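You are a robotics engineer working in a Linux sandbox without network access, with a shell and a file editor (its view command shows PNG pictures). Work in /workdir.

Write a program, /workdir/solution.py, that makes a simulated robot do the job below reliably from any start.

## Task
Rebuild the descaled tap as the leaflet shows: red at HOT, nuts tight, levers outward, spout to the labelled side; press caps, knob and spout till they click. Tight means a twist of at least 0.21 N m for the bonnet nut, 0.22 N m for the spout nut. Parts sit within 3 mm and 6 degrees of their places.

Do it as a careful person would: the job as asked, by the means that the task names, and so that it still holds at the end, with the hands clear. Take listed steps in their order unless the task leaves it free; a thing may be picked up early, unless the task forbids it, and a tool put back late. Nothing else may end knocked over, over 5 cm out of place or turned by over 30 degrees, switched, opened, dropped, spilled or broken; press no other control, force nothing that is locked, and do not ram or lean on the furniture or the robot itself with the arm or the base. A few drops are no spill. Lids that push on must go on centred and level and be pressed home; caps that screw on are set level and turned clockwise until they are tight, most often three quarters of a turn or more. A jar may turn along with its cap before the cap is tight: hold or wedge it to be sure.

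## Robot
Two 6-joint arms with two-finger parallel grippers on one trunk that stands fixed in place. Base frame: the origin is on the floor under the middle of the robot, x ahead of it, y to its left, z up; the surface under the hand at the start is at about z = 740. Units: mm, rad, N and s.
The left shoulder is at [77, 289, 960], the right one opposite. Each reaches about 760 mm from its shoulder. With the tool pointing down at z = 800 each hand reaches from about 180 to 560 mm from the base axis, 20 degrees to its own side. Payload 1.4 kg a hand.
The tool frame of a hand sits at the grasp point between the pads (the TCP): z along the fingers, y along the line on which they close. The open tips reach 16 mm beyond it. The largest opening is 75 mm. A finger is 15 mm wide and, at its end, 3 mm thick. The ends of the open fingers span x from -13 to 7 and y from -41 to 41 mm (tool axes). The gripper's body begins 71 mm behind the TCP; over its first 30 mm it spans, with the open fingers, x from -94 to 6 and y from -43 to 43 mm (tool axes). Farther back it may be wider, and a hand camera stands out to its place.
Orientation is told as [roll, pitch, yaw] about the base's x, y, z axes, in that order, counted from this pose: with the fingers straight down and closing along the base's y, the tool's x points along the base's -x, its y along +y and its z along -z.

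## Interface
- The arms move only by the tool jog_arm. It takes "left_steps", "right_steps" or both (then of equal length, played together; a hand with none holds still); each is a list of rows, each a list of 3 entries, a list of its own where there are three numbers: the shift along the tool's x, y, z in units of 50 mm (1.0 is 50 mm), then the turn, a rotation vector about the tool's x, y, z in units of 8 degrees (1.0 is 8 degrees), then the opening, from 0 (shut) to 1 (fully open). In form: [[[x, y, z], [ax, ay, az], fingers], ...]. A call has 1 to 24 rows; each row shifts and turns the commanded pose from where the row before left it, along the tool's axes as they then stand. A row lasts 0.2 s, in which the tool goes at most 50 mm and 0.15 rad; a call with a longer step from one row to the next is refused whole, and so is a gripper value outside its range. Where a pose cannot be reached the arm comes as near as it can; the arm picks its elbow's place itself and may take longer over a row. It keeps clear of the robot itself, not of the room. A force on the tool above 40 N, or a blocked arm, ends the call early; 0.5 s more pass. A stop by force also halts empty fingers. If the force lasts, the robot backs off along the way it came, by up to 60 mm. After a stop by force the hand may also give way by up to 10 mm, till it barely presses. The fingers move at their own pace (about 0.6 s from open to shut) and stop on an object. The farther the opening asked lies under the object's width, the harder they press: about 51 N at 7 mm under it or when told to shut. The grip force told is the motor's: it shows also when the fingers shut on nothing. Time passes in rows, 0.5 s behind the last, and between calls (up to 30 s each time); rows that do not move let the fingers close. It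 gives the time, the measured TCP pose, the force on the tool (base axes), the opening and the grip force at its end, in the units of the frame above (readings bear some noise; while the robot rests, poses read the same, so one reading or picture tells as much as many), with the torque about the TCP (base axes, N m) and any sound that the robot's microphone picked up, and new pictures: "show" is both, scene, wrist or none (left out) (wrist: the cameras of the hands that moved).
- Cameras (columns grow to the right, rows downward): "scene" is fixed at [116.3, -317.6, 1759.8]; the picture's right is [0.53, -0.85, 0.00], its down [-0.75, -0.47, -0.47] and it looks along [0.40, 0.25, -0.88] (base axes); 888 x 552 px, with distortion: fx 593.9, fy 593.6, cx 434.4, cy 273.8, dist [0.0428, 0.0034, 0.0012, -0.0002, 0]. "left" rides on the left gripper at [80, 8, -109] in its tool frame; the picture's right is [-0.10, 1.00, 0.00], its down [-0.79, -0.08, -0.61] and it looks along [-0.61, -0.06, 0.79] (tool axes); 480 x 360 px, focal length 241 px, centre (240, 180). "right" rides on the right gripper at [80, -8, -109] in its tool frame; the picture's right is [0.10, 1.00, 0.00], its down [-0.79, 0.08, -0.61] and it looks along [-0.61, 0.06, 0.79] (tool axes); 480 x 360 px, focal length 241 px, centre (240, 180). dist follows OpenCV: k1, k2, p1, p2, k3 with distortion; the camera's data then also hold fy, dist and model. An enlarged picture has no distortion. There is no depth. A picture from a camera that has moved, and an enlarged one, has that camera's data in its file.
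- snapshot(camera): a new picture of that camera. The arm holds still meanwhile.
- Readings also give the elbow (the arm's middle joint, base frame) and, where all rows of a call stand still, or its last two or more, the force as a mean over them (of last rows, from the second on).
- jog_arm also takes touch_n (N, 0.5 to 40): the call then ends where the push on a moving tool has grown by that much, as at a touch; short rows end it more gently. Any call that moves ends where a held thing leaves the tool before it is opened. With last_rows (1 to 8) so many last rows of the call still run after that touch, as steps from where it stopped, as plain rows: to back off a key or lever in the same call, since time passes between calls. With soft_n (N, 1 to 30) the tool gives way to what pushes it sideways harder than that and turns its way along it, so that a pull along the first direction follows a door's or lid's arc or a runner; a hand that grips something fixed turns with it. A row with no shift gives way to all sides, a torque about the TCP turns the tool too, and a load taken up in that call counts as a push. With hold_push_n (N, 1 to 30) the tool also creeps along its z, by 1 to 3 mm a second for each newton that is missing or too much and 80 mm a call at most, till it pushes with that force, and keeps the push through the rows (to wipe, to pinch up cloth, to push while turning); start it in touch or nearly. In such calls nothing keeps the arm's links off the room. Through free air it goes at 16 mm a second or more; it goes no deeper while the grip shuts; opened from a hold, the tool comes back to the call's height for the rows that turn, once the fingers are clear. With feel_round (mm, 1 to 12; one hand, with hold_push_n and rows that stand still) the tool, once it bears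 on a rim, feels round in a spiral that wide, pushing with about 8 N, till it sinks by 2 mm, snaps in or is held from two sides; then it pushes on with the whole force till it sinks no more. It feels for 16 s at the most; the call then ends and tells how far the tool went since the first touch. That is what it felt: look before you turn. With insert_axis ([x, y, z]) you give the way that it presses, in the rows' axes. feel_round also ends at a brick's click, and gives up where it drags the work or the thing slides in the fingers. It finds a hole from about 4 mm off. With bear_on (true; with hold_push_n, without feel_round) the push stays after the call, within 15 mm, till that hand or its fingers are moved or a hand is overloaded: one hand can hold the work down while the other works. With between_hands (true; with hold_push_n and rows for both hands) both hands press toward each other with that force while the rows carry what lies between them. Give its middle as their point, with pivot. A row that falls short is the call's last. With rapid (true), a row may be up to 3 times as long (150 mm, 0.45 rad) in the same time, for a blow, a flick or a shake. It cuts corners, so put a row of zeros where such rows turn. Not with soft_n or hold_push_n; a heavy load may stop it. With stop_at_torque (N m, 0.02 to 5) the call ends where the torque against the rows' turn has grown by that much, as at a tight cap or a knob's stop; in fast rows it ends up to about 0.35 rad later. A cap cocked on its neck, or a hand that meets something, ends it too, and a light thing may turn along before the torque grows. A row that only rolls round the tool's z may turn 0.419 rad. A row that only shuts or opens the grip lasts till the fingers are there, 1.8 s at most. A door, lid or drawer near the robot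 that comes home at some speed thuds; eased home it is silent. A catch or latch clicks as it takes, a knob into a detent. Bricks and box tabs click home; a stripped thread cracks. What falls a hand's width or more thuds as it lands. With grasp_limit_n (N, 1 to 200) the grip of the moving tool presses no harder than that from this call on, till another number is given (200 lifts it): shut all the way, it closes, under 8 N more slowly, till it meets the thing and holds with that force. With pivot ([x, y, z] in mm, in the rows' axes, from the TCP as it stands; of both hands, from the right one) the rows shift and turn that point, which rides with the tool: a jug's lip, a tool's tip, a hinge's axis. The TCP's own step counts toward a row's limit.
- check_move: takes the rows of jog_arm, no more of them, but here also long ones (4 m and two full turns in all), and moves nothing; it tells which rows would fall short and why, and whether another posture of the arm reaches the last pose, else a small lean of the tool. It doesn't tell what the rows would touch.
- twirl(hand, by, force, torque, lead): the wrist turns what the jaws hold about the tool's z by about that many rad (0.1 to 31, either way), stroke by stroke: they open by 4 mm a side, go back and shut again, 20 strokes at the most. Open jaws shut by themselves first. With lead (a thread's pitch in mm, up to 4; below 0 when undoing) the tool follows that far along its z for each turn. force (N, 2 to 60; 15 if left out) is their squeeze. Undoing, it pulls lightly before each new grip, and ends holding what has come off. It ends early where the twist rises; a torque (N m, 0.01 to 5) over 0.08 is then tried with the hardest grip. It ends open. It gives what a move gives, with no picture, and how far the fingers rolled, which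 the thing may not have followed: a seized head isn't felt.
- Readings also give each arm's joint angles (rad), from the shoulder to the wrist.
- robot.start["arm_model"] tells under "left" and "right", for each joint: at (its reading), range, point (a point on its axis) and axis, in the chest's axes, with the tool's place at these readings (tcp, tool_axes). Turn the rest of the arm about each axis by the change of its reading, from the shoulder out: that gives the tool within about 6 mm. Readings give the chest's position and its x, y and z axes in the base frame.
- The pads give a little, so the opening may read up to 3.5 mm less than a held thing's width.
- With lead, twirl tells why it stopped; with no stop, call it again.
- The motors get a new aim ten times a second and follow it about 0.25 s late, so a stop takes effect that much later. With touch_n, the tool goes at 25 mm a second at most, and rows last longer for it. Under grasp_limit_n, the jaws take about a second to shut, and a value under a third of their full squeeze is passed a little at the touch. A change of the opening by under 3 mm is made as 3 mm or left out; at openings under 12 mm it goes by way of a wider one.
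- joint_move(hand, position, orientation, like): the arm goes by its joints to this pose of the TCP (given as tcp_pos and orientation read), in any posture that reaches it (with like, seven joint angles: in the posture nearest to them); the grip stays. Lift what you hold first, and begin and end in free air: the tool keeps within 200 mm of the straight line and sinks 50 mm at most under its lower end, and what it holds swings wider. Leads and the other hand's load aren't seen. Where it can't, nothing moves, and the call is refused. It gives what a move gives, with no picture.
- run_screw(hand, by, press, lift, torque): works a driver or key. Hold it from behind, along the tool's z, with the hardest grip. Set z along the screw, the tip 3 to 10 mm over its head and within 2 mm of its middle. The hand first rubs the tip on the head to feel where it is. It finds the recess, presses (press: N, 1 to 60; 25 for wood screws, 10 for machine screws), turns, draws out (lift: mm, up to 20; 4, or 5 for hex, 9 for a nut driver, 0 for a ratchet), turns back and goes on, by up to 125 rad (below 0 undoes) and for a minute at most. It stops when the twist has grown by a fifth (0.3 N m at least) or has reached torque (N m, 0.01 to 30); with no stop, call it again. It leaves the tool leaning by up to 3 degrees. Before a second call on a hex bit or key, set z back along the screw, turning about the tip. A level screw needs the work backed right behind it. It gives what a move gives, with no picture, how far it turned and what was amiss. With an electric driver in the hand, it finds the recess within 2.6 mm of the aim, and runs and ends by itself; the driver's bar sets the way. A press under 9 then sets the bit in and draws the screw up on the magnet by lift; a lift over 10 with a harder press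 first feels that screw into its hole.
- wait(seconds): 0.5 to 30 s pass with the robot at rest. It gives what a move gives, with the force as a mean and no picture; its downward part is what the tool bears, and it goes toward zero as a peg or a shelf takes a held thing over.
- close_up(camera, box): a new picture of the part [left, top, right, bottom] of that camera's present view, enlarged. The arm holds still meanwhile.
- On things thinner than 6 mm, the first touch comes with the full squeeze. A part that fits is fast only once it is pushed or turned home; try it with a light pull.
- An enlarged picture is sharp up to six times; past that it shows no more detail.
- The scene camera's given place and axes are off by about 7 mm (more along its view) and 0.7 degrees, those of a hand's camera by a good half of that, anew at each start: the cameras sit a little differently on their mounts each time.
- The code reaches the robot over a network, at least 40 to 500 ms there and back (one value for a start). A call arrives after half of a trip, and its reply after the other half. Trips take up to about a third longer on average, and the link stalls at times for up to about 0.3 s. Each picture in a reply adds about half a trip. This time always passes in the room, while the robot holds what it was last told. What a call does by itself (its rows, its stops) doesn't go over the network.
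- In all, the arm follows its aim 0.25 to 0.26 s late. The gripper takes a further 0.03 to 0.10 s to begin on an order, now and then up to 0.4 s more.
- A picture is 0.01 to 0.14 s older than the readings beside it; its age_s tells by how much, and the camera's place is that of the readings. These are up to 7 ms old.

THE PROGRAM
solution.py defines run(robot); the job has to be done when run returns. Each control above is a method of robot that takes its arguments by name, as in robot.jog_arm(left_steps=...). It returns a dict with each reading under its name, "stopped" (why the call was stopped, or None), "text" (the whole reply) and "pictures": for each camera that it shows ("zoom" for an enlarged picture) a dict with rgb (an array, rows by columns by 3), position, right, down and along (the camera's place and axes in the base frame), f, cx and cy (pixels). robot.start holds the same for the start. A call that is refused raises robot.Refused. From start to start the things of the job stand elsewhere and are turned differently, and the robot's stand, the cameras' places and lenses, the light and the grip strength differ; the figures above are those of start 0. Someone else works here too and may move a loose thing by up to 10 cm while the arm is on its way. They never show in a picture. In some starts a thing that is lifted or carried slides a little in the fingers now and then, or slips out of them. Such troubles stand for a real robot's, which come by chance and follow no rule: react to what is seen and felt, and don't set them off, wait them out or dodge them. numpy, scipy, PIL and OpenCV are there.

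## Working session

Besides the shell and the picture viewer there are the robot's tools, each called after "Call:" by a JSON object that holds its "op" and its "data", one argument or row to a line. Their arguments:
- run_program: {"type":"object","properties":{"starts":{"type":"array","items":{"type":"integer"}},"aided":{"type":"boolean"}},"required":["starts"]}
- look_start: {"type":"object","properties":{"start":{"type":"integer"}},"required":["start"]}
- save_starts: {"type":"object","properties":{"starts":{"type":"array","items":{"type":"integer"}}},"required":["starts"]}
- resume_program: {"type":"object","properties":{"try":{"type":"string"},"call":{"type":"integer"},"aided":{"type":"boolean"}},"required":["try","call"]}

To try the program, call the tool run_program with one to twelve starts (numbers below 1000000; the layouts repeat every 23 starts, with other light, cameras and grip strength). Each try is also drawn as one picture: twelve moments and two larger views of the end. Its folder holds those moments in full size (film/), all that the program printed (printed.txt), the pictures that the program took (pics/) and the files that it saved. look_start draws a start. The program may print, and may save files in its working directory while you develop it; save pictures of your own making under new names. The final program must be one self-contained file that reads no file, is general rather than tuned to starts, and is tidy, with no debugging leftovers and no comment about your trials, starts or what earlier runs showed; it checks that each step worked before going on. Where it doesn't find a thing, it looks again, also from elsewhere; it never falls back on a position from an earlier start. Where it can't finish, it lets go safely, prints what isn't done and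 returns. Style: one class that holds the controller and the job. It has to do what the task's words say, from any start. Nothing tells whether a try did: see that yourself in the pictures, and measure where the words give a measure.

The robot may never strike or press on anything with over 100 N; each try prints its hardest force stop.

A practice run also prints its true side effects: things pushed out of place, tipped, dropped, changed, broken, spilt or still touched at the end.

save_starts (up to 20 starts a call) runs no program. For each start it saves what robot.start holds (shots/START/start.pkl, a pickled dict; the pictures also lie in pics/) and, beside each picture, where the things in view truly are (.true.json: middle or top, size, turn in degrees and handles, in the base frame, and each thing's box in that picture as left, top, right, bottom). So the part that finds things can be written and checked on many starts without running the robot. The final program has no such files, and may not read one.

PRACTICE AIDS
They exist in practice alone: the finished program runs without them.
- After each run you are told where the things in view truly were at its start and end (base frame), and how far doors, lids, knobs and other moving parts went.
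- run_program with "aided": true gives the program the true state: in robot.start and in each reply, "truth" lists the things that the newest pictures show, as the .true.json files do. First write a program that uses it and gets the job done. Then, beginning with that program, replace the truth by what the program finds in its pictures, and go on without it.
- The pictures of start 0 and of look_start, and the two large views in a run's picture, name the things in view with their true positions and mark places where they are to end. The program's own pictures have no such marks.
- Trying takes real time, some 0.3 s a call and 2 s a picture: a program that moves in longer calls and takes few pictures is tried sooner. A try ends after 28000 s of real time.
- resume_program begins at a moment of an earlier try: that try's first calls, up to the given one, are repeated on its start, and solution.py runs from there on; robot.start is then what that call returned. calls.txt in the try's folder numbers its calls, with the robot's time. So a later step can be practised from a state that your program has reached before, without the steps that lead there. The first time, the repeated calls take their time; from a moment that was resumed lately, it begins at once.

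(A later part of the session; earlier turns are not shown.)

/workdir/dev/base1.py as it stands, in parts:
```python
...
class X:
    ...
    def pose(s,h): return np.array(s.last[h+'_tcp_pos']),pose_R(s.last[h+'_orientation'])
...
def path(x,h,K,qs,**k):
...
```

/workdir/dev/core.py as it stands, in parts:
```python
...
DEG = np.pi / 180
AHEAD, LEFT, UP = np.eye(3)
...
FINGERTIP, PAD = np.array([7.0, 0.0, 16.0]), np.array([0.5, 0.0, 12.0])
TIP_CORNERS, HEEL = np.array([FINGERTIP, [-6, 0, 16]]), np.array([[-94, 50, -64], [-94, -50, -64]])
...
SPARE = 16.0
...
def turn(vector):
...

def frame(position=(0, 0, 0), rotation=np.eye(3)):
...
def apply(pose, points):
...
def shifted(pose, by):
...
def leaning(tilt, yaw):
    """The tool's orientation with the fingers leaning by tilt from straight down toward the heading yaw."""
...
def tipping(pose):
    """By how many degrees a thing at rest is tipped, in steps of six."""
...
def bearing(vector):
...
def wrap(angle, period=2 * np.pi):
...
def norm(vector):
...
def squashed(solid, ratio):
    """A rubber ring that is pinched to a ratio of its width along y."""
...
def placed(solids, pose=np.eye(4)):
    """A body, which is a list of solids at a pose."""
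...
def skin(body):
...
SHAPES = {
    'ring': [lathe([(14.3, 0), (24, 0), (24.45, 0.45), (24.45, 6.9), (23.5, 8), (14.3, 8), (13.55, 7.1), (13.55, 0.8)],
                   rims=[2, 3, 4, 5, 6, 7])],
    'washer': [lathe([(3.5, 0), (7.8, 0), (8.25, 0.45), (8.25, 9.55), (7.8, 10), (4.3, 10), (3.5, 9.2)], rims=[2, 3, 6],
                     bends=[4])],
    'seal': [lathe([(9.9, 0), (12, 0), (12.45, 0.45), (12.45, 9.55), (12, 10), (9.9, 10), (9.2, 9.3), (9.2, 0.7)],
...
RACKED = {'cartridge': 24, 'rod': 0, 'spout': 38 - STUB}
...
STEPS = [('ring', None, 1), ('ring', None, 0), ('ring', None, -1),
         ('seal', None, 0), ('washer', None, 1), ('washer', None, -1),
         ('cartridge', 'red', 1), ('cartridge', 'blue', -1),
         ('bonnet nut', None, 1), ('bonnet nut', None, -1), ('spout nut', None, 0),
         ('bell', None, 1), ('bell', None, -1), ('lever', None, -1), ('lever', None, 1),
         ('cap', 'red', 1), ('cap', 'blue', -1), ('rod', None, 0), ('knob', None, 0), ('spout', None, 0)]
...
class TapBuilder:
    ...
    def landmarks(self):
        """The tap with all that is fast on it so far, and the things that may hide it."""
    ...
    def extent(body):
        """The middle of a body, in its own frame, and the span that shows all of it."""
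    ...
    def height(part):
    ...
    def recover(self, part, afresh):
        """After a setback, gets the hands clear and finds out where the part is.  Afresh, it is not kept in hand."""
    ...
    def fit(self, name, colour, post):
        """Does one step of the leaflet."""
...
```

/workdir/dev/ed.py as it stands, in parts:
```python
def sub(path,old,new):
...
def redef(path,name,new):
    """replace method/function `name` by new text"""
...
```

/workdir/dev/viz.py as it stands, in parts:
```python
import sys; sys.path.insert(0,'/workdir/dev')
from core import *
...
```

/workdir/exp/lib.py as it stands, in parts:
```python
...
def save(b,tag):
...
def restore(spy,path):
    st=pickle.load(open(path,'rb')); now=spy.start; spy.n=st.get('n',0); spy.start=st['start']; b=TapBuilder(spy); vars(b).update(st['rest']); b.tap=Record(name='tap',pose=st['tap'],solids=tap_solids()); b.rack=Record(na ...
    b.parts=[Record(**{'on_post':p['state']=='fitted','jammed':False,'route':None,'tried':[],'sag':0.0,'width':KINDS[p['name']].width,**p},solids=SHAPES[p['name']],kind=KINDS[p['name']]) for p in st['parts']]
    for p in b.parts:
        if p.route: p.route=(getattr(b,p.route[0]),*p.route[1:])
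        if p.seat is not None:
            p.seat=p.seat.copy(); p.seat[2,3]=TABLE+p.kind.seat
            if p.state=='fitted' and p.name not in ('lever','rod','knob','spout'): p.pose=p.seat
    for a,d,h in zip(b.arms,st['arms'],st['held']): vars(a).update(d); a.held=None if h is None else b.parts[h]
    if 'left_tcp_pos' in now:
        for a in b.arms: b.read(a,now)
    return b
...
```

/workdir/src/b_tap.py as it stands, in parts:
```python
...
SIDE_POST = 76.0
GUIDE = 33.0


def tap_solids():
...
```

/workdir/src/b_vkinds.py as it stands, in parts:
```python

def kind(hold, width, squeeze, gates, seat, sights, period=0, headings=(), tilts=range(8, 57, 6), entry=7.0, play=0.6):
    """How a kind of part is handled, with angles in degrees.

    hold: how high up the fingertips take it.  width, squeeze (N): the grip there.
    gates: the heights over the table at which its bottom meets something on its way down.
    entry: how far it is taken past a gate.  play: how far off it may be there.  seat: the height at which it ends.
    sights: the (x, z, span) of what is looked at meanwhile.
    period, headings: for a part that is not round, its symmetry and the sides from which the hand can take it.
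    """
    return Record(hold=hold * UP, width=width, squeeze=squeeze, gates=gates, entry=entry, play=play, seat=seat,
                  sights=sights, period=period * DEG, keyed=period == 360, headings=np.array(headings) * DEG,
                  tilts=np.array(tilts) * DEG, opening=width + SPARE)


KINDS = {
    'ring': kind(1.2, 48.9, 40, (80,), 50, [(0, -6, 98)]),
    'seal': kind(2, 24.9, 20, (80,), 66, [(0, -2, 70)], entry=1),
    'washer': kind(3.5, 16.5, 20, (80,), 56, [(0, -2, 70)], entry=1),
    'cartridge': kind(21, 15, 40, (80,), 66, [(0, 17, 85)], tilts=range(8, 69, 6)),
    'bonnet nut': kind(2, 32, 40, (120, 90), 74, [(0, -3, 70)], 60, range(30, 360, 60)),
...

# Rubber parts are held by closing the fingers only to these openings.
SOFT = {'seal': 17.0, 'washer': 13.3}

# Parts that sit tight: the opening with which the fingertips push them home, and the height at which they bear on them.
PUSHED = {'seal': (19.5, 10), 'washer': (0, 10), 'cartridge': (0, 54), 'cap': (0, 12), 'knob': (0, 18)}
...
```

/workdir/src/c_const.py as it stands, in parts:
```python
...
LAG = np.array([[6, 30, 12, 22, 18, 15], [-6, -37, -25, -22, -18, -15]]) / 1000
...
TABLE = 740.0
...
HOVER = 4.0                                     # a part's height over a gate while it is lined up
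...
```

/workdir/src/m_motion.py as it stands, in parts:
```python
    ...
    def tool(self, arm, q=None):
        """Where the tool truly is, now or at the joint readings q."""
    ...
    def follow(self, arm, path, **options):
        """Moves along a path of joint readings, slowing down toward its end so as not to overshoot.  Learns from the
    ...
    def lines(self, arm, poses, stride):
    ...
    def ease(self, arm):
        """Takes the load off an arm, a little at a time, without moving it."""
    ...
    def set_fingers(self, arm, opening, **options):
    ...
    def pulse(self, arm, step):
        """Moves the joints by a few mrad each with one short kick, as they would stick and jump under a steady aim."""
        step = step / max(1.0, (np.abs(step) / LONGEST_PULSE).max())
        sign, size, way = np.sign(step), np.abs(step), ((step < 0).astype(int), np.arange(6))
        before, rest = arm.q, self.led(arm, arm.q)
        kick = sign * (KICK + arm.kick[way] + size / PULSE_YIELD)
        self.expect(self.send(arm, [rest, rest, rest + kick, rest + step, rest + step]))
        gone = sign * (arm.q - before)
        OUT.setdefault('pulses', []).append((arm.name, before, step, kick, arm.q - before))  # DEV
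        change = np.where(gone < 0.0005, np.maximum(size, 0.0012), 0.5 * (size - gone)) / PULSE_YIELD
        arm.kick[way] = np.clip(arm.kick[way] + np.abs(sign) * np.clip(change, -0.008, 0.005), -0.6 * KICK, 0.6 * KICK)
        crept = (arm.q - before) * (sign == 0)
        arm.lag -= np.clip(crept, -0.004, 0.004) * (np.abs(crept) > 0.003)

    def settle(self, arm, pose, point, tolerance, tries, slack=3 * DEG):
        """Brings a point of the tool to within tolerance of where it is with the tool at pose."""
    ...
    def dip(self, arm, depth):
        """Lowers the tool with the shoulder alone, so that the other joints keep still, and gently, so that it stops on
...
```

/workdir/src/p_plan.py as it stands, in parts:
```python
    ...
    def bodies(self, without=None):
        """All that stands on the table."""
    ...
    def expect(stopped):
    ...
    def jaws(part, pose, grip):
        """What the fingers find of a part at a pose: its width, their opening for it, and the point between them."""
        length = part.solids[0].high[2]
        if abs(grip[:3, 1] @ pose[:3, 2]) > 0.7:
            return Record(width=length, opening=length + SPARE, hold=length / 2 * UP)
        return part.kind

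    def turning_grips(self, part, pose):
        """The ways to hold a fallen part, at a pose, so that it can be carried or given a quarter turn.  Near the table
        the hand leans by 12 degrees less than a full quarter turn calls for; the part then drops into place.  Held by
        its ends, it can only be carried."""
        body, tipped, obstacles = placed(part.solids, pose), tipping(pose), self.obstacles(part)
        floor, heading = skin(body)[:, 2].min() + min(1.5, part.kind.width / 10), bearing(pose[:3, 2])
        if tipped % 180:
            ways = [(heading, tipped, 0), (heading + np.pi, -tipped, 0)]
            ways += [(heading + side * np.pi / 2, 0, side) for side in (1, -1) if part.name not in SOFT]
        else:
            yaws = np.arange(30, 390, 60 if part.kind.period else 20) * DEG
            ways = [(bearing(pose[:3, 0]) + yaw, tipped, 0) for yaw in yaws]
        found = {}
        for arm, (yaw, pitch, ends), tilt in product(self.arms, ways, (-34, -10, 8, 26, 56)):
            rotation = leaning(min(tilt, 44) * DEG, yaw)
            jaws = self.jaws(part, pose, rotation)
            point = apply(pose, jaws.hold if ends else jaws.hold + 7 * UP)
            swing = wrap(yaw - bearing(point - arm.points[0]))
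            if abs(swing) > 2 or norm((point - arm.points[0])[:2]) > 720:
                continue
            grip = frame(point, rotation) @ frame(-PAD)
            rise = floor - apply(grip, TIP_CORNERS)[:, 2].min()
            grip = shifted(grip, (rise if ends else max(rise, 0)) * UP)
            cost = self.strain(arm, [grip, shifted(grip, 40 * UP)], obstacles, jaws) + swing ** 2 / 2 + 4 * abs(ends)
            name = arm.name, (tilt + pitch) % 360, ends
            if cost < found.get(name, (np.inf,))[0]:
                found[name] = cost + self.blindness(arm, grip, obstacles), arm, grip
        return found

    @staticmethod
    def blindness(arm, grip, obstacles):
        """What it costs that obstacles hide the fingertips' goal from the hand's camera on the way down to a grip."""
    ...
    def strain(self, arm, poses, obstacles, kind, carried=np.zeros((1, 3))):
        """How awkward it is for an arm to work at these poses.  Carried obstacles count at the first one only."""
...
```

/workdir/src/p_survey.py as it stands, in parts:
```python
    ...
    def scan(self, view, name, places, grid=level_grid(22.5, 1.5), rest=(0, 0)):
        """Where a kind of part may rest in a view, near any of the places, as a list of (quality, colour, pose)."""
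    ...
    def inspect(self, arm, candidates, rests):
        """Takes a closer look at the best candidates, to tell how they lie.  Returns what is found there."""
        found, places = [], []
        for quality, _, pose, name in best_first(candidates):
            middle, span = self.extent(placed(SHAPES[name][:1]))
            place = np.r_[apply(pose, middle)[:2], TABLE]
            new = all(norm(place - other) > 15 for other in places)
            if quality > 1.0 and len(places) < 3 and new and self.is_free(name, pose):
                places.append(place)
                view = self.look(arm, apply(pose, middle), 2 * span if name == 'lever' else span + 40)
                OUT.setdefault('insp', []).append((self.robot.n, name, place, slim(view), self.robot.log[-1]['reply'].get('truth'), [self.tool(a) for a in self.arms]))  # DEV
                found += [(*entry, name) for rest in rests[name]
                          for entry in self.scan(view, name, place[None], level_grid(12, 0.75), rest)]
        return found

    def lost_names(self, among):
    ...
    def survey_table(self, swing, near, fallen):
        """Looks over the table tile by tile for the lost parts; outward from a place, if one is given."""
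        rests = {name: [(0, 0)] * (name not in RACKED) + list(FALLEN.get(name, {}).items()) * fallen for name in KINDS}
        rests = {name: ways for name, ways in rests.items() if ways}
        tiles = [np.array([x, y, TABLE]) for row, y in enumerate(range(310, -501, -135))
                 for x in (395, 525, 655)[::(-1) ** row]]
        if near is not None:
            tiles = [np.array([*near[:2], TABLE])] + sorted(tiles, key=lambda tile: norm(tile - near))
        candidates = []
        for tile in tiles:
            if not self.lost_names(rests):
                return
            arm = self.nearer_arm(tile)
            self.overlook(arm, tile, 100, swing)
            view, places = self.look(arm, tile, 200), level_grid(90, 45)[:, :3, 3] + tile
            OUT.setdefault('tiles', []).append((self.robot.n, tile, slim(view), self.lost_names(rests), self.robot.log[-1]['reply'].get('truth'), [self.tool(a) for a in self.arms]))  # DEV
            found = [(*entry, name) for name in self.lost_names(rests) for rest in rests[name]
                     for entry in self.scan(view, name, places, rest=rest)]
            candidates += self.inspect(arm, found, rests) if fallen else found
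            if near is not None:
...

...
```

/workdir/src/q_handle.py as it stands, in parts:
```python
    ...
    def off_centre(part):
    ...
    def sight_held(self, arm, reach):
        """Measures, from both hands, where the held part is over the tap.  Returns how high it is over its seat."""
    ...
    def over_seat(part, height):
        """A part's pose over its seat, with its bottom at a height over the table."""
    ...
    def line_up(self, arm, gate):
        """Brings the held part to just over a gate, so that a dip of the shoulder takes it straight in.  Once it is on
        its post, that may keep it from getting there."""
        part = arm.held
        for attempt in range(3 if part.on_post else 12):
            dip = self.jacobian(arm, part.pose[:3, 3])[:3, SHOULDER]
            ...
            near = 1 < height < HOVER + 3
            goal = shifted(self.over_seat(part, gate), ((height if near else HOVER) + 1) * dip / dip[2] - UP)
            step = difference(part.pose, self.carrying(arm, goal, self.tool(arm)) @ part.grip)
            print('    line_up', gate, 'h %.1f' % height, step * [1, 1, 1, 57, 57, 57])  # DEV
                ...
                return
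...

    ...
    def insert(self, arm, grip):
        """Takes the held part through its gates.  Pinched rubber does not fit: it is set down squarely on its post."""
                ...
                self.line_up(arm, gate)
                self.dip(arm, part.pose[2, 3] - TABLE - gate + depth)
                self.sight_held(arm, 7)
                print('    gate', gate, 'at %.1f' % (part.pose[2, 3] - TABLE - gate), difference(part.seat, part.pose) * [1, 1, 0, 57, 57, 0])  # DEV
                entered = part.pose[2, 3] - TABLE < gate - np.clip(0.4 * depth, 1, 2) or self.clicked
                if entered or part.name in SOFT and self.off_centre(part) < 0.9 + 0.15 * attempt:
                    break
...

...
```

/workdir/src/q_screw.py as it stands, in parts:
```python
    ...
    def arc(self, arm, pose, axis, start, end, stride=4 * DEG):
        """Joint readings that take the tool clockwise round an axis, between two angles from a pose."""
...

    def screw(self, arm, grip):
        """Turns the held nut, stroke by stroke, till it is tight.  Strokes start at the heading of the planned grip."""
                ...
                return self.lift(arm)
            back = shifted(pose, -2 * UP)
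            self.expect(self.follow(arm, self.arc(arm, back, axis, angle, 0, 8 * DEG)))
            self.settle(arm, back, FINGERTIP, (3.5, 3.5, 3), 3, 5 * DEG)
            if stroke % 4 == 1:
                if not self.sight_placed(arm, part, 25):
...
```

```bash
cd /workdir && grep -n "part\.width\|SOFT\|\.jaws\|width=0" src/*.py exp/lib.py | cut -c1-170; cat exp/inj.py exp/drop.py dev/ed.py; cat src/q_swing.py
```

```text
src/b_vkinds.py:33:SOFT = {'seal': 17.0, 'washer': 13.3}
src/c_const.py:40:                             seat=None, grip=None, width=0.0, route=None, tried=[], on_post=False, jammed=False,
src/p_plan.py:180:            ways += [(heading + side * np.pi / 2, 0, side) for side in (1, -1) if part.name not in SOFT]
src/p_plan.py:187:            jaws = self.jaws(part, pose, rotation)
src/q_handle.py:164:                fits.append((share - 0.1 * (part.name in SOFT), part.pose))
src/q_handle.py:217:        return max(SOFT.get(part.name, part.width) - 6, 1.5) < arm.width < part.width + 9 and arm.grip > 1
src/q_handle.py:225:        relative, out, jaws = inverse(part.pose) @ grip, self.way_out(part, grip), self.jaws(part, part.pose, grip)
src/q_handle.py:227:        arm.in_step, arm.opening, part.width = False, jaws.opening, jaws.width
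src/q_handle.py:238:        self.set_fingers(arm, SOFT.get(part.name, 0), grasp_limit_n=part.kind.squeeze)
src/q_handle.py:242:        if part.name in SOFT:
src/q_handle.py:263:        for opening in np.arange(arm.opening + 3.1, part.kind.width + 4, 3.1) if part.name in SOFT else ():
src/q_handle.py:265:        self.set_fingers(arm, part.width + SPARE)
src/q_handle.py:382:                if entered or part.name in SOFT and self.off_centre(part) < 0.9 + 0.15 * attempt:
src/q_screw.py:58:            if abs(arm.width - part.width) > 5:
src/r_job.py:109:            if part.name not in SOFT and not self.clicked:
exp/lib.py:31:    at=apply(p.seat,b.extent(p)[0]) if p.name not in SOFT else p.seat[:3,3]*[1,1,0]+[0,0,TABLE+76]
def truth_near(b,point,tag):
    v=b.look(None,point,260); tr=b.robot.log[-1]['reply'].get('truth') or []
    tr=tr['things'] if isinstance(tr,dict) else tr
    odd=[(t['name'],t['centre'],t['yaw'],t['tilt']) for t in tr if t.get('tilt',0)>10 or norm(np.array(t['centre'][:2])-point[:2])<45]
    print('   TRUTH',tag,odd); OUT.setdefault('drops',[]).append((b.robot.n,tag,point,tr,slim(v)))
def main(spy):
    b=TapBuilder(spy); st=Record(i=-1,drops=None); _fetch,_fit=b.fetch,b.fit
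    def fetch(part):
        _fetch(part)
        if st.i in st.drops:
            st.drops.remove(st.i); rng=st.rng; arm=part.route[0]; print('=== drop test',part.name,'call',spy.n,'t',spy.last['t'])
            h=rng.uniform(0,90); way=unit((part.seat[:3,3]-b.tool(arm)[:3,3])*[1,1,0])*rng.uniform(0,.4)+UP
            goal=b.raised(arm,shifted(b.tool(arm),(h+(20 if part.name in RACKED else 0))*way),0); b.move(arm,goal)
            arm.opening=max(arm.width,part.kind.width)+3.2; b.move(arm,b.raised(arm,shifted(goal,20*way),0),8)
            print('   dropped from',b.tool(arm)[:3,3]-TABLE*UP); arm.opening=0; b.set_fingers(arm,0)
            truth_near(b,b.tool(arm)[:3,3]*[1,1,0]+TABLE*UP,part.name+' dropped'); raise Setback('DROP')
    def fit(*step):
        if st.drops is None:
            st.rng=np.random.default_rng(int(abs(b.tap.pose[0,3])*1000)%100000)
            st.drops=[int(st.rng.choice(c)) for c in DROPS]
        st.i+=1
        try: _fit(*step)
        except Exception as s:
            print('FAILED',step,s)
            if not isinstance(s,Setback): traceback.print_exc(file=__import__('sys').stdout)
            for a in b.arms:
                if a.held: b.withdraw(a)
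            for p in b.parts:
                if (p.name,p.colour)==step[:2] and p.state=='lost': p.state='gone'; p.pose=frame([2000,0,0]); break
    b.fetch,b.fit=fetch,fit; b.run()
DROPS=[(6,7),(8,9,10,10),(11,12,13,15,16,15),(17,17,18)]
def truth_near(b,point,tag):
    v=b.look(None,point,260); tr=b.robot.log[-1]['reply'].get('truth') or []
    tr=tr['things'] if isinstance(tr,dict) else tr
    odd=[(t['name'],t['centre'],t['yaw'],t['tilt']) for t in tr if t.get('tilt',0)>10 or norm(np.array(t['centre'][:2])-point[:2])<45]
    print('   TRUTH',tag,odd); OUT.setdefault('drops',[]).append((b.robot.n,tag,point,tr,slim(v)))
def main(spy):
    b=TapBuilder(spy); b.prepare()
    rng=np.random.default_rng(int(abs(b.tap.pose[0,3])*1000)%100000)
    order=[*rng.permutation([0,3,4,6,8,10,11,13,15,18,7,17]),*rng.permutation([1,5,9,12,14,16])]
    for i in order:
        if spy.last['t']>4200: break
        name,colour,post=STEPS[i]; part=None; b.clicked=False
        print('=== drop test',name,'call',spy.n,'t',spy.last['t'])
        try:
            part=b.choose(name,colour,b.seat(name,post)); b.fetch(part); arm=part.route[0]
            h=rng.uniform(0,90); way=unit((part.seat[:3,3]-b.tool(arm)[:3,3])*[1,1,0])*rng.uniform(0,.5)+UP
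            goal=b.raised(arm,shifted(b.tool(arm),(h+(30 if name in RACKED else 0))*way),0); b.move(arm,goal)
            save(b,'d%d'%spy.n)
            arm.opening=max(arm.width,part.kind.width)+3.2; b.move(arm,b.raised(arm,shifted(goal,25*way),0),8)
            print('   dropped from',b.tool(arm)[:3,3]-TABLE*UP); arm.opening=0; b.set_fingers(arm,0)
            truth_near(b,b.tool(arm)[:3,3]*[1,1,0]+TABLE*UP,name+' dropped'); save(b,'f%d'%spy.n)
        except Setback as s:
            print(name,'before drop:',s)
            if not part: continue
        for attempt in range(1,4):
            try:
                b.recover(part,False)
                if part.state=='lost': print(name,'NOT FOUND'); break
                truth_near(b,part.pose[:3,3],name+' found %s'%(apply(part.pose,b.extent(part)[0]).round(),))
                part.seat=b.seat(name,post)
                if name in RACKED: b.mount(part); part.state='fitted'; part.pose=part.seat
                else:
                    b.fetch(part); b.set_aside(part.route[0]); truth_near(b,part.pose[:3,3],name+' aside')
                print(name,'OK'); break
            except Setback as s:
                print(f'{name}: {s}'); save(b,'f%d'%spy.n)
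        if part.state in('lost','held'):
            for a in b.arms:
                if a.held: b.set_fingers(a,60); a.held=None
            part.state='gone'; part.pose=frame([2000,0,0])
def sub(path,old,new):
    path='/workdir/'+path; s=open(path).read(); assert s.count(old)==1,(path,old,s.count(old)); open(path,'w').write(s.replace(old,new))
def redef(path,name,new):
    """replace method/function `name` by new text"""
    import re
    path='/workdir/'+path; L=open(path).read().split('\n')
    i=[k for k,l in enumerate(L) if re.match(r'\s*def %s\('%name,l) and len(l)-len(l.lstrip())<=4]; assert len(i)==1,(name,i); i=i[0]
    ind=len(L[i])-len(L[i].lstrip()); j=i+1
    while j<len(L) and (not L[j].strip() or len(L[j])-len(L[j].lstrip())>ind): j+=1
    while not L[j-1].strip(): j-=1
    if L[i-1].strip()=='@staticmethod': i-=1
    new=new.strip('\n')
    open(path,'w').write('\n'.join(L[:i]+([new] if new else [])+L[j+(0 if new else 1):]))

    # --------------------------------------------------------------------------------------------------- straightening

    @staticmethod
    def offset(part):
        """The level shift that takes a part's handle to its place."""
        point = HANDLES[part.name][0]
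        return (apply(part.seat, point) - apply(part.pose, point)) * [1, 1, 0]

    def pinch(self, part):
        """How to nudge a part's handle toward its place by shutting the fingers: the arm, its pose and its opening."""
        point, width, _ = HANDLES[part.name]
        now, step = apply(part.pose, point), self.offset(part)
        across = step if part.name == 'knob' else part.pose[:3, 1]
        step = unit(across) * np.clip(step @ unit(across), -18, 18)
        jaws = Record(width=width, opening=width + 2 * norm(step) + (8 if part.name == 'knob' else 14))
        obstacles = self.obstacles(part)
        obstacles = obstacles[np.linalg.norm(obstacles[:, :2] - now[:2], axis=1) > 10]
        options = []
        for arm in self.arms:
            if (now[1] - self.tap.pose[1, 3]) * arm.side > -60:
                for aside in -105, -90, -75, 75, 90, 105:
                    yaw = bearing(across) + aside * DEG
                    swing = wrap(yaw - bearing(now - arm.points[0]))
                    for tilt in np.arange(8, 57, 8) * DEG if abs(swing) < 2 else ():
                        pose = frame(now + step, leaning(tilt, yaw)) @ frame(-FINGERTIP)
                        cost = self.strain(arm, [pose, shifted(pose, 40 * UP)], obstacles, jaws)
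                        cost += swing ** 2 + (abs(aside) != 90) + (tilt / (30 * DEG) - 1) ** 2
                        options.append((cost, arm, pose))
        cost, arm, pose = min(options, key=lambda option: option[0], default=(np.inf, None, None))
        if cost == np.inf:
            raise Setback('no grip reaches it')
        return arm, pose, jaws.opening

    def nudge(self, part):
        """Shuts the fingers lightly round a part's handle, centred on where it is to go, and holds the hand there."""
        arm, pose, opening = self.pinch(part)
        arm.opening = opening
        try:
            self.approach(arm, part, pose, 40 * UP)
            q, before = arm.q, self.tool(arm)
            self.set_fingers(arm, 0, grasp_limit_n=15)
            for _ in range(6):
                print('    nudged', arm.width, apply(inverse(before) @ self.tool(arm), FINGERTIP) - FINGERTIP, arm.force)  # DEV
                if abs(apply(inverse(before) @ self.tool(arm), FINGERTIP)[1]) < 0.6:
                    break
                self.expect(self.send(arm, [arm.aim + share * (q - arm.q) for share in (0.5, 1, 1)]))
        finally:
            self.ease(arm)
            self.set_fingers(arm, opening)
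            self.move(arm, self.raised(arm, shifted(self.tool(arm), 40 * UP), 0), 7)

    def straighten(self):
        """Sees to it that the levers point outward and the knob stands over its guide, as far as they are on.
        Returns the names of those that do not."""
        askew = []
        for part in self.parts:
            if part.state != 'fitted' or part.name not in HANDLES:
                continue
            for attempt in range(ATTEMPTS + 1):
                try:
                    for arm in self.arms:
                        self.stand_by(arm)
                    seen = self.sight_placed(self.right, part, 0)
                    print('    straight?', part.name, seen, self.offset(part))  # DEV
                    if seen and norm(self.offset(part)) < HANDLES[part.name][2] * (1 + attempt / 20):
                        break
                    if seen and attempt < ATTEMPTS:
                        self.nudge(part)
                except Setback as setback:
                    print(f'{part.name}: {setback}')
            else:
                askew.append(part.name)
        return askew
```

```bash
cd /workdir && cp -r src /tmp/src_059 && cat > /tmp/e1.py <<'E'
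import sys; sys.path.insert(0,'/workdir/dev')
from ed import *
# jaws
sub('src/b_vkinds.py','''def kind(hold, width, squeeze, gates, seat, sights, period=0, headings=(), tilts=range(8, 57, 6), entry=7.0, play=0.6):''',
'''def kind(hold, width, squeeze, gates, seat, sights, period=0, headings=(), tilts=range(8, 57, 6), entry=7.0, play=0.6,
         pinch=0.0):''')
sub('src/b_vkinds.py','''    hold: how high up the fingertips take it.  width, squeeze (N): the grip there.
''','''    hold: how high up the fingertips take it.  width, squeeze (N): the grip there.
    pinch: for rubber, the opening to which the fingers close on it.
''')
sub('src/b_vkinds.py','opening=width + SPARE)','opening=width + SPARE, pinch=pinch)')
sub('src/b_vkinds.py',"66, [(0, -2, 70)], entry=1),","66, [(0, -2, 70)], entry=1, pinch=17.0),")
sub('src/b_vkinds.py',"56, [(0, -2, 70)], entry=1),","56, [(0, -2, 70)], entry=1, pinch=13.3),")
sub('src/b_vkinds.py','''
# Rubber parts are held by closing the fingers only to these openings.
SOFT = {'seal': 17.0, 'washer': 13.3}
''','''SOFT = 'seal', 'washer'
''')
sub('src/c_const.py','''seat=None, grip=None, width=0.0, route=None, tried=[], on_post=False, jammed=False,''','''seat=None, grip=None, jaws=None, route=None, tried=[], on_post=False, jammed=False,''')
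sub('src/q_handle.py','''        return max(SOFT.get(part.name, part.width) - 6, 1.5) < arm.width < part.width + 9 and arm.grip > 1''',
'''        return max((part.jaws.pinch or part.jaws.width) - 6, 1.5) < arm.width < part.jaws.width + 9 and arm.grip > 1''')
sub('src/q_handle.py','arm.in_step, arm.opening, part.width = False, jaws.opening, jaws.width','arm.in_step, arm.opening, part.jaws = False, jaws.opening, jaws')
sub('src/q_handle.py','self.set_fingers(arm, SOFT.get(part.name, 0), grasp_limit_n=part.kind.squeeze)','self.set_fingers(arm, jaws.pinch, grasp_limit_n=part.kind.squeeze)')
sub('src/q_handle.py','''        if part.name in SOFT:
            part.solids = [squashed(SHAPES[part.name][0], (arm.width + 0.6) / part.kind.width)]''','''        if jaws.pinch:
            part.solids = [squashed(SHAPES[part.name][0], (arm.width + 0.6) / jaws.width)]''')
sub('src/q_handle.py','part.kind.width + 4, 3.1) if part.name in SOFT else ():','part.jaws.width + 4, 3.1) if part.jaws.pinch else ():')
sub('src/q_handle.py','self.set_fingers(arm, part.width + SPARE)','self.set_fingers(arm, part.jaws.opening)')
sub('src/q_screw.py','abs(arm.width - part.width)','abs(arm.width - part.kind.width)')
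sub('src/p_plan.py','''            return Record(width=length, opening=length + SPARE, hold=length / 2 * UP)''','''            return Record(width=length, opening=length + SPARE, hold=length / 2 * UP, pinch=0.0)''')
sub('exp/lib.py',"'width':KINDS[p['name']].width,","'jaws':KINDS[p['name']],")
# seal centring
sub('src/q_handle.py','''        """Brings the held part to just over a gate, so that a dip of the shoulder takes it straight in.  Once it is on
        its post, that may keep it from getting there."""
        part = arm.held
''','''        """Brings the held part to just over a gate, so that a dip of the shoulder takes it straight in; rubber, to where
        it is let go.  Once it is on its post, that may keep it from getting there."""
        part = arm.held
        target = gate + (1 if part.name in SOFT else -1)
''')
sub('src/q_handle.py','''            goal = shifted(self.over_seat(part, gate), ((height if near else HOVER) + 1) * dip / dip[2] - UP)
''','''            goal = shifted(self.over_seat(part, target), (gate + (height if near else HOVER) - target) * dip / dip[2])
''')
sub('src/q_handle.py','''                self.dip(arm, part.pose[2, 3] - TABLE - gate + depth)
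                self.sight_held(arm, 7)
''','''                self.dip(arm, part.pose[2, 3] - TABLE - gate + depth)
                if part.name in SOFT:
                    self.ease(arm)
                self.sight_held(arm, 7)
''')
sub('src/q_handle.py','self.off_centre(part) < 0.9 + 0.15 * attempt','self.off_centre(part) < 0.7 + 0.15 * attempt')
# lag
sub('src/m_motion.py','''        arm.lag -= np.clip(crept, -0.004, 0.004) * (np.abs(crept) > 0.003)
''','''        arm.lag = np.clip(arm.lag - np.clip(crept, -0.004, 0.004) * (np.abs(crept) > 0.003), LAG - 0.014, LAG + 0.014)
''')
# screw
sub('src/q_screw.py','''            back = shifted(pose, -2 * UP)
            self.expect(self.follow(arm, self.arc(arm, back, axis, angle, 0, 8 * DEG)))
            self.settle(arm, back, FINGERTIP, (3.5, 3.5, 3), 3, 5 * DEG)
''','''            self.turn_back(arm, pose, axis, angle)
''')
sub('src/q_screw.py','''    def screw(self, arm, grip):''','''    def turn_back(self, arm, pose, axis, angle):
        """Takes the open fingers back round a nut to a pose.  If they have strayed, they come down to it anew."""
        def error():
            return apply(self.tool(arm), FINGERTIP) - apply(pose, FINGERTIP)

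        self.expect(self.follow(arm, self.arc(arm, shifted(pose, -2 * UP), axis, angle, 0, 8 * DEG)))
        print('    back', error())  # DEV
        if norm(error()[:2]) > 7 or error()[2] < -7:
            self.expect(self.follow(arm, self.lines(arm, [shifted(pose, 14 * UP), pose], 4)))
            print('    anew', error())  # DEV
        if error()[2] > 4:
            self.dip(arm, error()[2] - 1)
            print('    dipped', error())  # DEV

    def screw(self, arm, grip):''')
E
python3 /tmp/e1.py && dev/mk.sh exp/lib.py exp/full.py && awk 'length>120' src/*.py | grep -v DEV; python3 dev/sb.py 6 059_start119 059_start125 059_start121 059_start124 | cut -c1-190
```

```text
        """Brings the held part to just over a gate, so that a dip of the shoulder takes it straight in; rubber, to where
--- 059_start119
 dip lead 27 left 14.0 [-3.4 -0.4 3.2]
 dip lead 39 left 13.1 [-2.2 -0.4 5.5]
 held cam [1.63 0.22 1.94] grip change [ 0.05 0.11 -0.15 -0.08 0.13 0.09] [0.85]
 gate 90 at 0.7 [ 0.65 -0.06 0. 1.03 0.55 0. ]
 held cam [ 1. 0.66 -1.8 ] grip change [ 0.05 0.06 -0.02 0.17 -0.15 -0.05] [0.9]
bonnet nut: it does not go on
== checkpoint f950 call 950 t 1576.8
--- 059_start119
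 placed [ 0.36 0.73 0.84 5.92 -0.33 1.83] [0.93 0. ]
 straight? lever True [-1.87 -0.72 0. ]
== checkpoint 13 call 1502 t 2536.8
## lever right relay tipped 0 ('right', 38, 5) yaw 8 -255 call 1502
 take 1 [ 670.47 -435.44 741.46] [ 3.81 -0.06 46.83 -0.3 -0.3 0.97]
lever: it is not where it was
== checkpoint f1508 call 1508 t 2553.9
--- 059_start119
lever: it is not where it was
== checkpoint f1508 call 1508 t 2553.9
 found lever [ 738.5 -376.6 748.3] 0 -126 1.65
## lever right relay tipped 0 ('right', 44, 5) yaw 9 -255 call 1518
 take 1 [ 747.4 -380.6 743.93] [-8.77 -1.38 43.96 -1. -0.21 1.54]
lever: a pose is out of reach
== checkpoint f1521 call 1521 t 2585.0
--- 059_start125
 held cam [ 0.11 -1.46 1. ] grip change [-0.23 0.11 0.17 -0.1 -0.03 0. ] [0.91]
== checkpoint h144 call 144 t 400.7
 placed [ 0.52 0.01 0.1 0.27 0.19 -57.04] [0.89 0. ]
== checkpoint 0 call 146 t 400.7
## ring right tipped 0 ('right', 38, 0) yaw -24 -6 call 146
ring: it is not where it was
== checkpoint f153 call 153 t 422.7
--- 059_start125
 settled [ 0.08 -0.46 0.53 1.95 0.32 -0.06]
 width 23.4 33.6
 no low road
 held cam [-7.47 -3.58 1.58] grip change [-3.44 5.65 -2.47 -0.07 0.1 -0.19] [0.62 0.57]
 line_up 120 h 11.6 [10.82 3.65 -7.61 1.55 -0.86 1.47]
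lever: a pose is out of reach
== checkpoint f1373 call 1373 t 2841.4
--- 059_start125
lever: a pose is out of reach
== checkpoint f1373 call 1373 t 2841.4
 no low road
 held cam [-4.15 0.08 0.08] grip change [ 3. -3.33 4.12 0.43 -0.05 -6.7 ] [0.66 0.59]
 line_up 120 h 13.9 [ 6.53 8.65 -9.91 1.65 -1.4 7.49]
lever: a pose is out of reach
== checkpoint f1378 call 1378 t 2850.7
--- 059_start121
 twist 56 59 0.52 31.7
== checkpoint h717 call 717 t 1306.6
 placed [ 0.26 0.03 -0.06 0.22 0.43 -56.46] [0.98 0. ]
== checkpoint 8 call 719 t 1306.6
## bonnet nut left relay tipped 0 ('left', 14, 0) yaw -3 -30 call 719
bonnet nut: it is not where it was
== checkpoint f725 call 725 t 1328.6
--- 059_start121
 take 0.35 [358.32 -4.48 740.15] [ 1.73 -1.51 13.09 -0.16 -0.2 -0.91]
 take 0.07 [357.1 -3.95 739.79] [ 3.41 2.81 5.62 0.82 -0.22 -0.22]
 settled [-0.38 0.17 0.02 0.33 1.14 -0.2 ]
 width 23.8 36.8
 [1315] jog_arm stopped in row 8 (right hand): the held thing left the tool; the commanded pose is now the measured one []
lever: the arm stopped: stopped in row 8 (right hand): the held thing left the tool; the commanded pose is now the measured one
== checkpoint f1315 call 1315 t 2464.9
--- 059_start124
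 take 0.35 [ 360.58 -431.02 739.59] [-2.27 1.84 10.96 0.58 0.83 0.28]
 take 0.07 [ 361.03 -430.27 739.31] [ 0.17 -0.71 1.82 0.02 0.22 0.2 ]
 settled [-0.52 -0.24 0.33 0.46 0.4 -0.18]
 width 47.4 36.4
 [114] jog_arm stopped in row 5 (right hand): the held thing left the tool; the commanded pose is now the measured one []
ring: the arm stopped: stopped in row 5 (right hand): the held thing left the tool; the commanded pose is now the measured one
== checkpoint f114 call 114 t 349.7
--- 059_start124
 placed [ 0.06 0.26 1.78 -0.04 -0.5 106.67] [0.99 0. ]
 twist 0 60 0.09 31.4
 twist 0 60 0.09 31.3
 twist 0 60 0.1 31.4
 [959] jog_arm stopped in row 2 (right hand): the held thing left the tool; the commanded pose is now the measured one []
bonnet nut: the fingers missed it
== checkpoint f959 call 959 t 2049.9
```

```bash
cd /workdir && awk '/== checkpoint 7 /,/== checkpoint 9 /' runs/059_start119/trace.txt | grep -v "twist\|placed" | cut -c1-150 | tr -s ' ' | sed -n 1,400p | grep -n "" | awk -F: '$1>0' | grep -v "held cam" | tail -62; echo; awk '/== checkpoint 13 /,/== checkpoint 14 /' runs/059_start125/trace.txt | cut -c1-150 | tr -s ' ' | head -50; grep -n "force" runs/059_start121/trace.txt | cut -c1-220
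```

```text
56: dip lead 27 left -0.2 [-1.9 -1.4 0.5]
58: gate 120 at -6.3 [-0.76 0.01 0. 1.89 1.18 0. ]
59: line_up 90 h 23.7 [ 1.9 0.35 -19.68 0.63 -1.39 0.07]
61: line_up 90 h 4.1 [-1.03 0.15 0. 0.64 -1.29 -0.77]
63: line_up 90 h 3.8 [ 0.07 -0.08 0. 1.22 -1.27 -0.51]
64: dip lead 27 left 15.8 [-4.6 -1.3 2.6]
65: dip lead 39 left 10.0 [-5.6 -2.2 4.9]
66: dip lead 49 left 10.0 [-3.8 -1. 6.5]
68: gate 90 at 1.1 [0.54 0.23 0. 2.52 2.33 0. ]
70: line_up 90 h 7.1 [ 2.26 0.57 -3.11 1.18 -2.31 -0.43]
72: line_up 90 h 4.8 [-0.23 0.41 0. 0.13 -0.07 -0.8 ]
73: dip lead 27 left 13.0 [-4.9 -2.5 3.2]
74: dip lead 39 left 12.4 [-2.8 -1.1 6.1]
76: gate 90 at 1.1 [ 0.34 -0.04 0. 0.5 1.2 0. ]
78: line_up 90 h 6.8 [ 2.66 0.89 0. 0.59 -0.74 -0.44]
80: line_up 90 h 7.5 [-0.52 -0.07 -3.49 0.42 -0.14 -0.52]
82: line_up 90 h 4.7 [-0.09 0.03 0. 0.12 -0.56 -0.66]
83: dip lead 27 left 13.6 [-1.4 -1.6 3.8]
84: dip lead 39 left 7.2 [-5. -2.1 4. ]
85: dip lead 46 left 6.5 [-2.7 -0.9 6. ]
87: gate 90 at 0.5 [0.97 0.16 0. 2.13 0.71 0. ]
89: line_up 90 h 8.5 [ 2.09 0.18 -4.5 0.74 -1.4 -0.35]
91: line_up 90 h 4.9 [-0.2 0.47 0. 0.35 -1.46 -0.83]
92: dip lead 27 left 14.4 [-3.6 -0.7 3.2]
93: dip lead 39 left 8.4 [-5.4 -2.1 5. ]
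94: dip lead 47 left 7.1 [-3.5 -0.3 5.5]
96: gate 90 at 0.9 [ 0.66 -0.25 0. 3.18 1.53 0. ]
98: line_up 90 h 8.3 [ 2.22 1.11 -4.29 1.05 -2.37 -0.55]
100: line_up 90 h 5.1 [ 0.35 -0.79 0. -0.01 -0.01 -0.67]
102: line_up 90 h 5.0 [ 0.3 0.02 0. 0.07 0.28 -0.39]
103: dip lead 27 left 14.0 [-3.4 -0.4 3.2]
104: dip lead 39 left 13.1 [-2.2 -0.4 5.5]
106: gate 90 at 0.7 [ 0.65 -0.06 0. 1.03 0.55 0. ]
108:bonnet nut: it does not go on
109:== checkpoint f950 call 950 t 1576.8
110:## bonnet nut right tipped 0 ('right', 20, 0) yaw 35 44 call 959
111: take 1 [ 522.38 -183.93 817.46] [ 0.83 0.1 42. 0.35 -0.36 0.21]
112: take 0.35 [ 522.27 -183.68 817.11] [ 2.05 -0.42 15.36 0.15 -0.26 -0.16]
113: take 0.07 [ 522.27 -183.23 817.73] [ 0.83 -0.71 3.45 0.19 -0.19 -0.06]
114: settled [-0.06 -0.85 -0.12 0.31 0.32 -0.05]
115: width 31.4 36.6
117: line_up 120 h 15.0 [ 3.89 -2.38 -11. -0.14 0.04 0.28]
119: line_up 120 h 2.8 [-0.09 1.19 0. 0.59 0.17 0.27]
121: line_up 120 h 2.9 [-0.21 0.69 0. 0.43 0.14 0.4 ]
122: dip lead 27 left 3.8 [-1.1 -0.5 -0.6]
123: dip lead 31 left -8.8 [-2.9 -0.7 -0.4]
125: gate 120 at -10.7 [-1.41 -0.94 0. -0.87 0.85 -0. ]
126: line_up 90 h 19.3 [ 2.6 1.29 -15.31 0.74 -0.96 0.14]
128: line_up 90 h 3.3 [ 0.25 -0.67 0. 0.19 1.17 0.02]
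130: line_up 90 h 3.4 [ 0.14 -0.43 0. 0.31 1.19 -0.05]
131: dip lead 27 left 4.4 [-2. -1.2 0.2]
132: dip lead 31 left -3.3 [-2.2 0. 0.1]
134: gate 90 at -6.5 [ 0.35 -0.71 0. -1.62 1.51 -0. ]
136: dip lead 27 left 3.2 [-1.9 -0.7 2.8]
137: dip lead 31 left 3.2 [-1.7 -0.2 3.7]
138: dip lead 35 left 3.0 [-3.1 -1. 3.8]
139: dip lead 39 left 2.6 [-5.2 -0.3 3.5]
140: dip lead 43 left 2.5 [-3.9 -0.7 5.2]
141: dip lead 47 left 1.5 [-3.4 -0.7 5.3]
143: [1134] jog_arm stopped in row 16 (right hand): the torque grew by the amount asked; the commanded pose is now the measured one []
144:== checkpoint h1140 call 1140 t 1938.8
145:== checkpoint 9 call 1142 t 1938.8

== checkpoint 13 call 1352 t 2783.6
## lever right tipped 0 ('right', 38, 3) yaw -79 -255 call 1352
 take 1 [ 601.25 -357.59 741.7 ] [ 6.19 -2.68 43.08 0.14 0.57 0.2 ]
 take 0.35 [ 599.17 -356.3 741.29] [ 3.9 -3.62 17.16 0.04 -0.33 -0.52]
 take 0.07 [ 597.91 -356.08 741.11] [ 1.94 -1.75 4.49 -0.03 -0.43 -0.53]
 settled [ 0.08 -0.46 0.53 1.95 0.32 -0.06]
 width 23.4 33.6
 no low road
 held cam [-7.47 -3.58 1.58] grip change [-3.44 5.65 -2.47 -0.07 0.1 -0.19] [0.62 0.57]
 line_up 120 h 11.6 [10.82 3.65 -7.61 1.55 -0.86 1.47]
lever: a pose is out of reach
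== checkpoint f1373 call 1373 t 2841.4
 no low road
 held cam [-4.15 0.08 0.08] grip change [ 3. -3.33 4.12 0.43 -0.05 -6.7 ] [0.66 0.59]
 line_up 120 h 13.9 [ 6.53 8.65 -9.91 1.65 -1.4 7.49]
lever: a pose is out of reach
== checkpoint f1378 call 1378 t 2850.7
## lever right tipped 0 ('right', 26, 0) yaw 52 60 call 1391
 take 1 [382.04 -5.53 739.75] [-0.97 -2.67 41.05 -0.02 -0.1 -6.88]
 take 0.35 [381.86 -8.78 739.6 ] [-0.75 0.77 12.08 -0.72 -0.18 -0.13]
 take 0.07 [381.83 -9.04 739.64] [-1.11 0.91 1.77 -0.25 -0.23 0.12]
 settled [-1.07 0.59 -0.51 -0.6 -0.39 0.31]
 width 24.0 37.3
 held cam [-0.71 1.02 -2.15] grip change [ 0.09 0.12 1.55 -0.43 -0.34 -1.42] [0.85]
 line_up 120 h 13.0 [ 2.73 0.39 -9.02 0.54 0.28 1.53]
 held cam [-0.76 0.17 -1.35] grip change [ 0.07 0.75 -0.45 -0.15 -0.14 -0.99] [0.8]
 line_up 120 h 4.6 [ 0.16 0.62 0. 1.76 1.19 -0.13]
 dip lead 27 left 5.4 [ 0. 0.4 -0.3]
 dip lead 32 left -4.3 [-2.5 -0.2 0.4]
 held cam [-0.43 0.08 0.38] grip change [ 0.05 0.1 -0.02 -0.3 -0.38 0. ] [0.78]
 gate 120 at -7.9 [-0.62 -0.66 0. -2.88 -0.22 0. ]
 bear 2 [-1.8 -1.2 3.6]
 held cam [-0.26 -0.03 0.25] grip change [-0.28 -0.3 0.05 0.03 0.26 -0.07] [0.8]
== checkpoint h1426 call 1426 t 2958.5
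 placed [-0.27 -0.75 0.68 -5.68 1.17 0.78] [0.93 0. ]
 placed [-0.28 -0.64 0.72 -5.75 1.04 0.81] [0.92 0. ]
 straight? lever True [0.93 0.58 0. ]
 placed [ 0.24 0.69 0.89 5.73 -0.16 -0.86] [0.91 0. ]
 straight? lever True [ 0.47 -0.64 0. ]
== checkpoint 14 call 1435 t 2969.3
156:   [322] jog_arm stopped in row 4 (right hand): the force on the tool passed its limit at 40 N (the readings are from after the stop); the commanded pose is now the measured one []
```

```bash
cd /workdir && sed -n 128,162p runs/059_start121/trace.txt | cut -c1-130 | tr -s ' '; python3 - <<'E'
import sys; sys.path.insert(0,'/workdir/dev')
from ed import *
sub('src/q_handle.py','''        """Brings the held part to just over a gate, so that a dip of the shoulder takes it straight in; rubber, to where
        it is let go.  Once it is on its post, that may keep it from getting there."""''','''        """Brings the held part to just over a gate, so that a dip of the shoulder takes it straight in or, if it is
        rubber, squarely onto it.  Once it is on its post, that may keep it from getting there."""''')
E
```

```text
 aim [0.7 0.23 0. ] -12.909157729944468
 dip lead 27 left -5.0 [-6.3 -3. 0.2]
 bear 2 [-0.4 0.1 3.3]
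 placed [-0.01 0.2 11.47 8.7 0.65 21.2 ] [0.89 0. ]
 bear 5 [-0.6 -0.1 5.1]
 placed [-0.06 -0.07 10.32 -0.94 -4.68 21.87] [0.89 0. ]
 placed [-0.06 -0.18 10.21 -1.34 -5.12 21.88] [0.88 0. ]
 placed [-0.09 -0.04 10.26 -1.24 -5.09 21.88] [0.88 0. ]
 aim [ 4.96 -1.99 0. ] -9.072365091870921
 placed [-0.05 -0.1 10.24 -1.32 -4.99 21.88] [0.88 0. ]
 aim [0.17 2.32 0. ] -9.690257470905664
 placed [-0.03 -0.13 10.23 -1.34 -5.01 21.88] [0.87 0. ]
 aim [0.56 0.4 0. ] -10.025037729147328
 dip lead 27 left -3.7 [-5.2 -3. 0.3]
 bear 2 [-4.4 -2.1 1.9]
 tip at 10.2
 bear 5 [-3.6 -1.8 5.6]
 tip at 10.2
 bear 8 [-0.1 -0.9 9.2]
 tip at 10.2
 bear 11 [-2.9 -1.3 11.4]
 tip at 8.3
 bear 15 [-3.8 -1. 16.2]
 tip at 7.8
 bear 19 [-1.1 -0.4 19.9]
 tip at 5.7
 bear 23 [ 0. -0.7 24.9]
 tip at 5.1
 [322] jog_arm stopped in row 4 (right hand): the force on the tool passed its limit at 40 N (the readings are from after the st
 bear 27 [1.1 0. 5.9]
 placed [ 0.21 0.41 -0.19 0.54 -0.66 0. ] [0.63 0.82 0. ]
== checkpoint 3 call 327 t 611.0
## washer right tipped 0 ('right', 20, 0) yaw 47 29 call 327
 take 1 [371.27 40.94 740.45] [-1.22 -3.01 38.2 -0.04 0.07 -0.44]
 take 0.35 [370.24 41.48 740.1 ] [ 0.09 -1.61 11.35 -0.29 0.29 -0.06]
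```

```bash
cd /workdir && cat > /tmp/e2.py <<'E'
import sys; sys.path.insert(0,'/workdir/dev')
from ed import *
sub('src/b_tap.py','''GUIDE = 33.0
''','''GUIDE = 33.0
LEDGES = np.array([30.3, 49.5, 58.0])     # the tops of the board, the plate and the fitted rings
''')
redef('src/p_survey.py','is_free','''
    def on_tap(self, places, reach):
        """Which of the places lie within reach of a surface of the tap, or of what is fast on it, at their height."""
        surface = np.vstack([skin(body) for body in self.landmarks()[0]])
        return cKDTree(surface * [1, 1, 4]).query(places * [1, 1, 4])[0] < reach

    @staticmethod
    def footing(name, pose):
        """The place under the middle of a part that rests at a pose, on the table or on a ledge of the tap."""
        points, levels = skin(placed(SHAPES[name][:1], pose)), TABLE + np.r_[0, LEDGES]
        low, high = points.min(0), points.max(0)
        return np.r_[(low + high)[:2] / 2, levels[np.abs(levels - low[2]).argmin()]]

    def is_free(self, name, pose):
        """Whether a part at a pose would rest on something, and leave room for what is known to stand there."""
        racked, place = name in RACKED and not tipping(pose), self.footing(name, pose)
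        if not (racked or place[2] == TABLE or self.on_tap(place, 8)):
            return False
        taken = np.vstack([skin(body) for body in self.bodies() if not (racked and body is self.rack)])
        taken = taken[np.abs(taken[:, 2] - place[2] - 29) < 26, :2]
        return np.mean(cKDTree(taken).query(skin(placed(SHAPES[name][:1], pose))[:, :2])[0] < 5) < 0.4
''')
sub('src/p_survey.py','''            middle, span = self.extent(placed(SHAPES[name][:1]))
            place = np.r_[apply(pose, middle)[:2], TABLE]
''','''            (middle, span), place = self.extent(placed(SHAPES[name][:1])), self.footing(name, pose)
''')
sub('src/p_survey.py','''            found = [(*entry, name) for name in self.lost_names(rests) for rest in rests[name]
                     for entry in self.scan(view, name, places, rest=rest)]
''','''            ledges = [places + height * UP for height in LEDGES if fallen]
            levels = [places] + [ledge[self.on_tap(ledge, 30)] for ledge in ledges]
            found = [(*entry, name) for name in self.lost_names(rests) for rest, level in product(rests[name], levels)
                     for entry in self.scan(view, name, level, rest=rest)]
''')
sub('src/p_survey.py','''        """Looks over the table tile by tile for the lost parts; outward from a place, if one is given."""''',
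'''        """Looks over the table tile by tile for the lost parts; outward from a place, if one is given.  Fallen parts
        may lie on their sides, and on the tap."""''')
redef('src/p_plan.py','turning_grips','''
    def turning_grips(self, part, pose):
        """The ways to hold a fallen part, at a pose, so that it can be carried or given a quarter turn.  Near the table
        the hand leans by 12 degrees less than a full quarter turn calls for; the part then drops into place.  Held by
        its ends, it can only be carried.  On the tap there may only be room to take it higher up."""
        points, tipped, obstacles = skin(placed(part.solids, pose)), tipping(pose), self.obstacles(part)
        floor, heading = points[:, 2].min() + min(1.5, part.kind.width / 10), bearing(pose[:3, 2])
        if tipped % 180:
            ways = [(heading, tipped, 0), (heading + np.pi, -tipped, 0)]
            ways += [(heading + side * np.pi / 2, 0, side) for side in (1, -1) if tipped > 72]
        else:
            yaws = np.arange(30, 390, 60 if part.kind.period else 20) * DEG
            ways = [(bearing(pose[:3, 0]) + yaw, tipped, 0) for yaw in yaws]
        found, shares = {}, (0, 0.15, 0.45, 0.75) if floor > TABLE + 20 else (0,)
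        for arm, (yaw, pitch, ends), tilt, share in product(self.arms, ways, (-34, -10, 8, 26, 56), shares):
            rotation = leaning(min(tilt, 44) * DEG, yaw)
            jaws = self.jaws(part, pose, rotation)
            point = apply(pose, jaws.hold if ends else jaws.hold + 7 * UP)
            swing = wrap(yaw - bearing(point - arm.points[0]))
            if abs(swing) > 2 or norm((point - arm.points[0])[:2]) > 720 or share > 0.2 and not ends:
                continue
            grip = frame(point, rotation) @ frame(-PAD)
            rise = floor - apply(grip, TIP_CORNERS)[:, 2].min()
            grip = shifted(grip, ((rise if ends else max(rise, 0)) + share * np.ptp(points[:, 2])) * UP)
            cost = self.strain(arm, [grip, shifted(grip, 40 * UP)], obstacles, jaws) + swing ** 2 / 2 + 4 * abs(ends)
            name = arm.name, (tilt + pitch) % 360, ends
            if cost + 8 * share < found.get(name, (np.inf,))[0]:
                found[name] = cost + 8 * share + self.blindness(arm, grip, obstacles), arm, grip
        return found
''')
E
python3 /tmp/e2.py && cat > exp/m.py <<'E'
def main(spy):
    b=restore(spy,'/workdir/runs/059_start123/ck_f282.pkl')
    part=[p for p in b.parts if p.name=='seal'][0]
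    b.recover(part,False); save(b,'r%d'%spy.n)
    for i in range(3,6):
        b.fit(*STEPS[i]); save(b,str(i))
E
dev/mk.sh exp/lib.py exp/m.py; awk 'length>120' src/*.py | grep -v DEV
```

```text
(no output)
```

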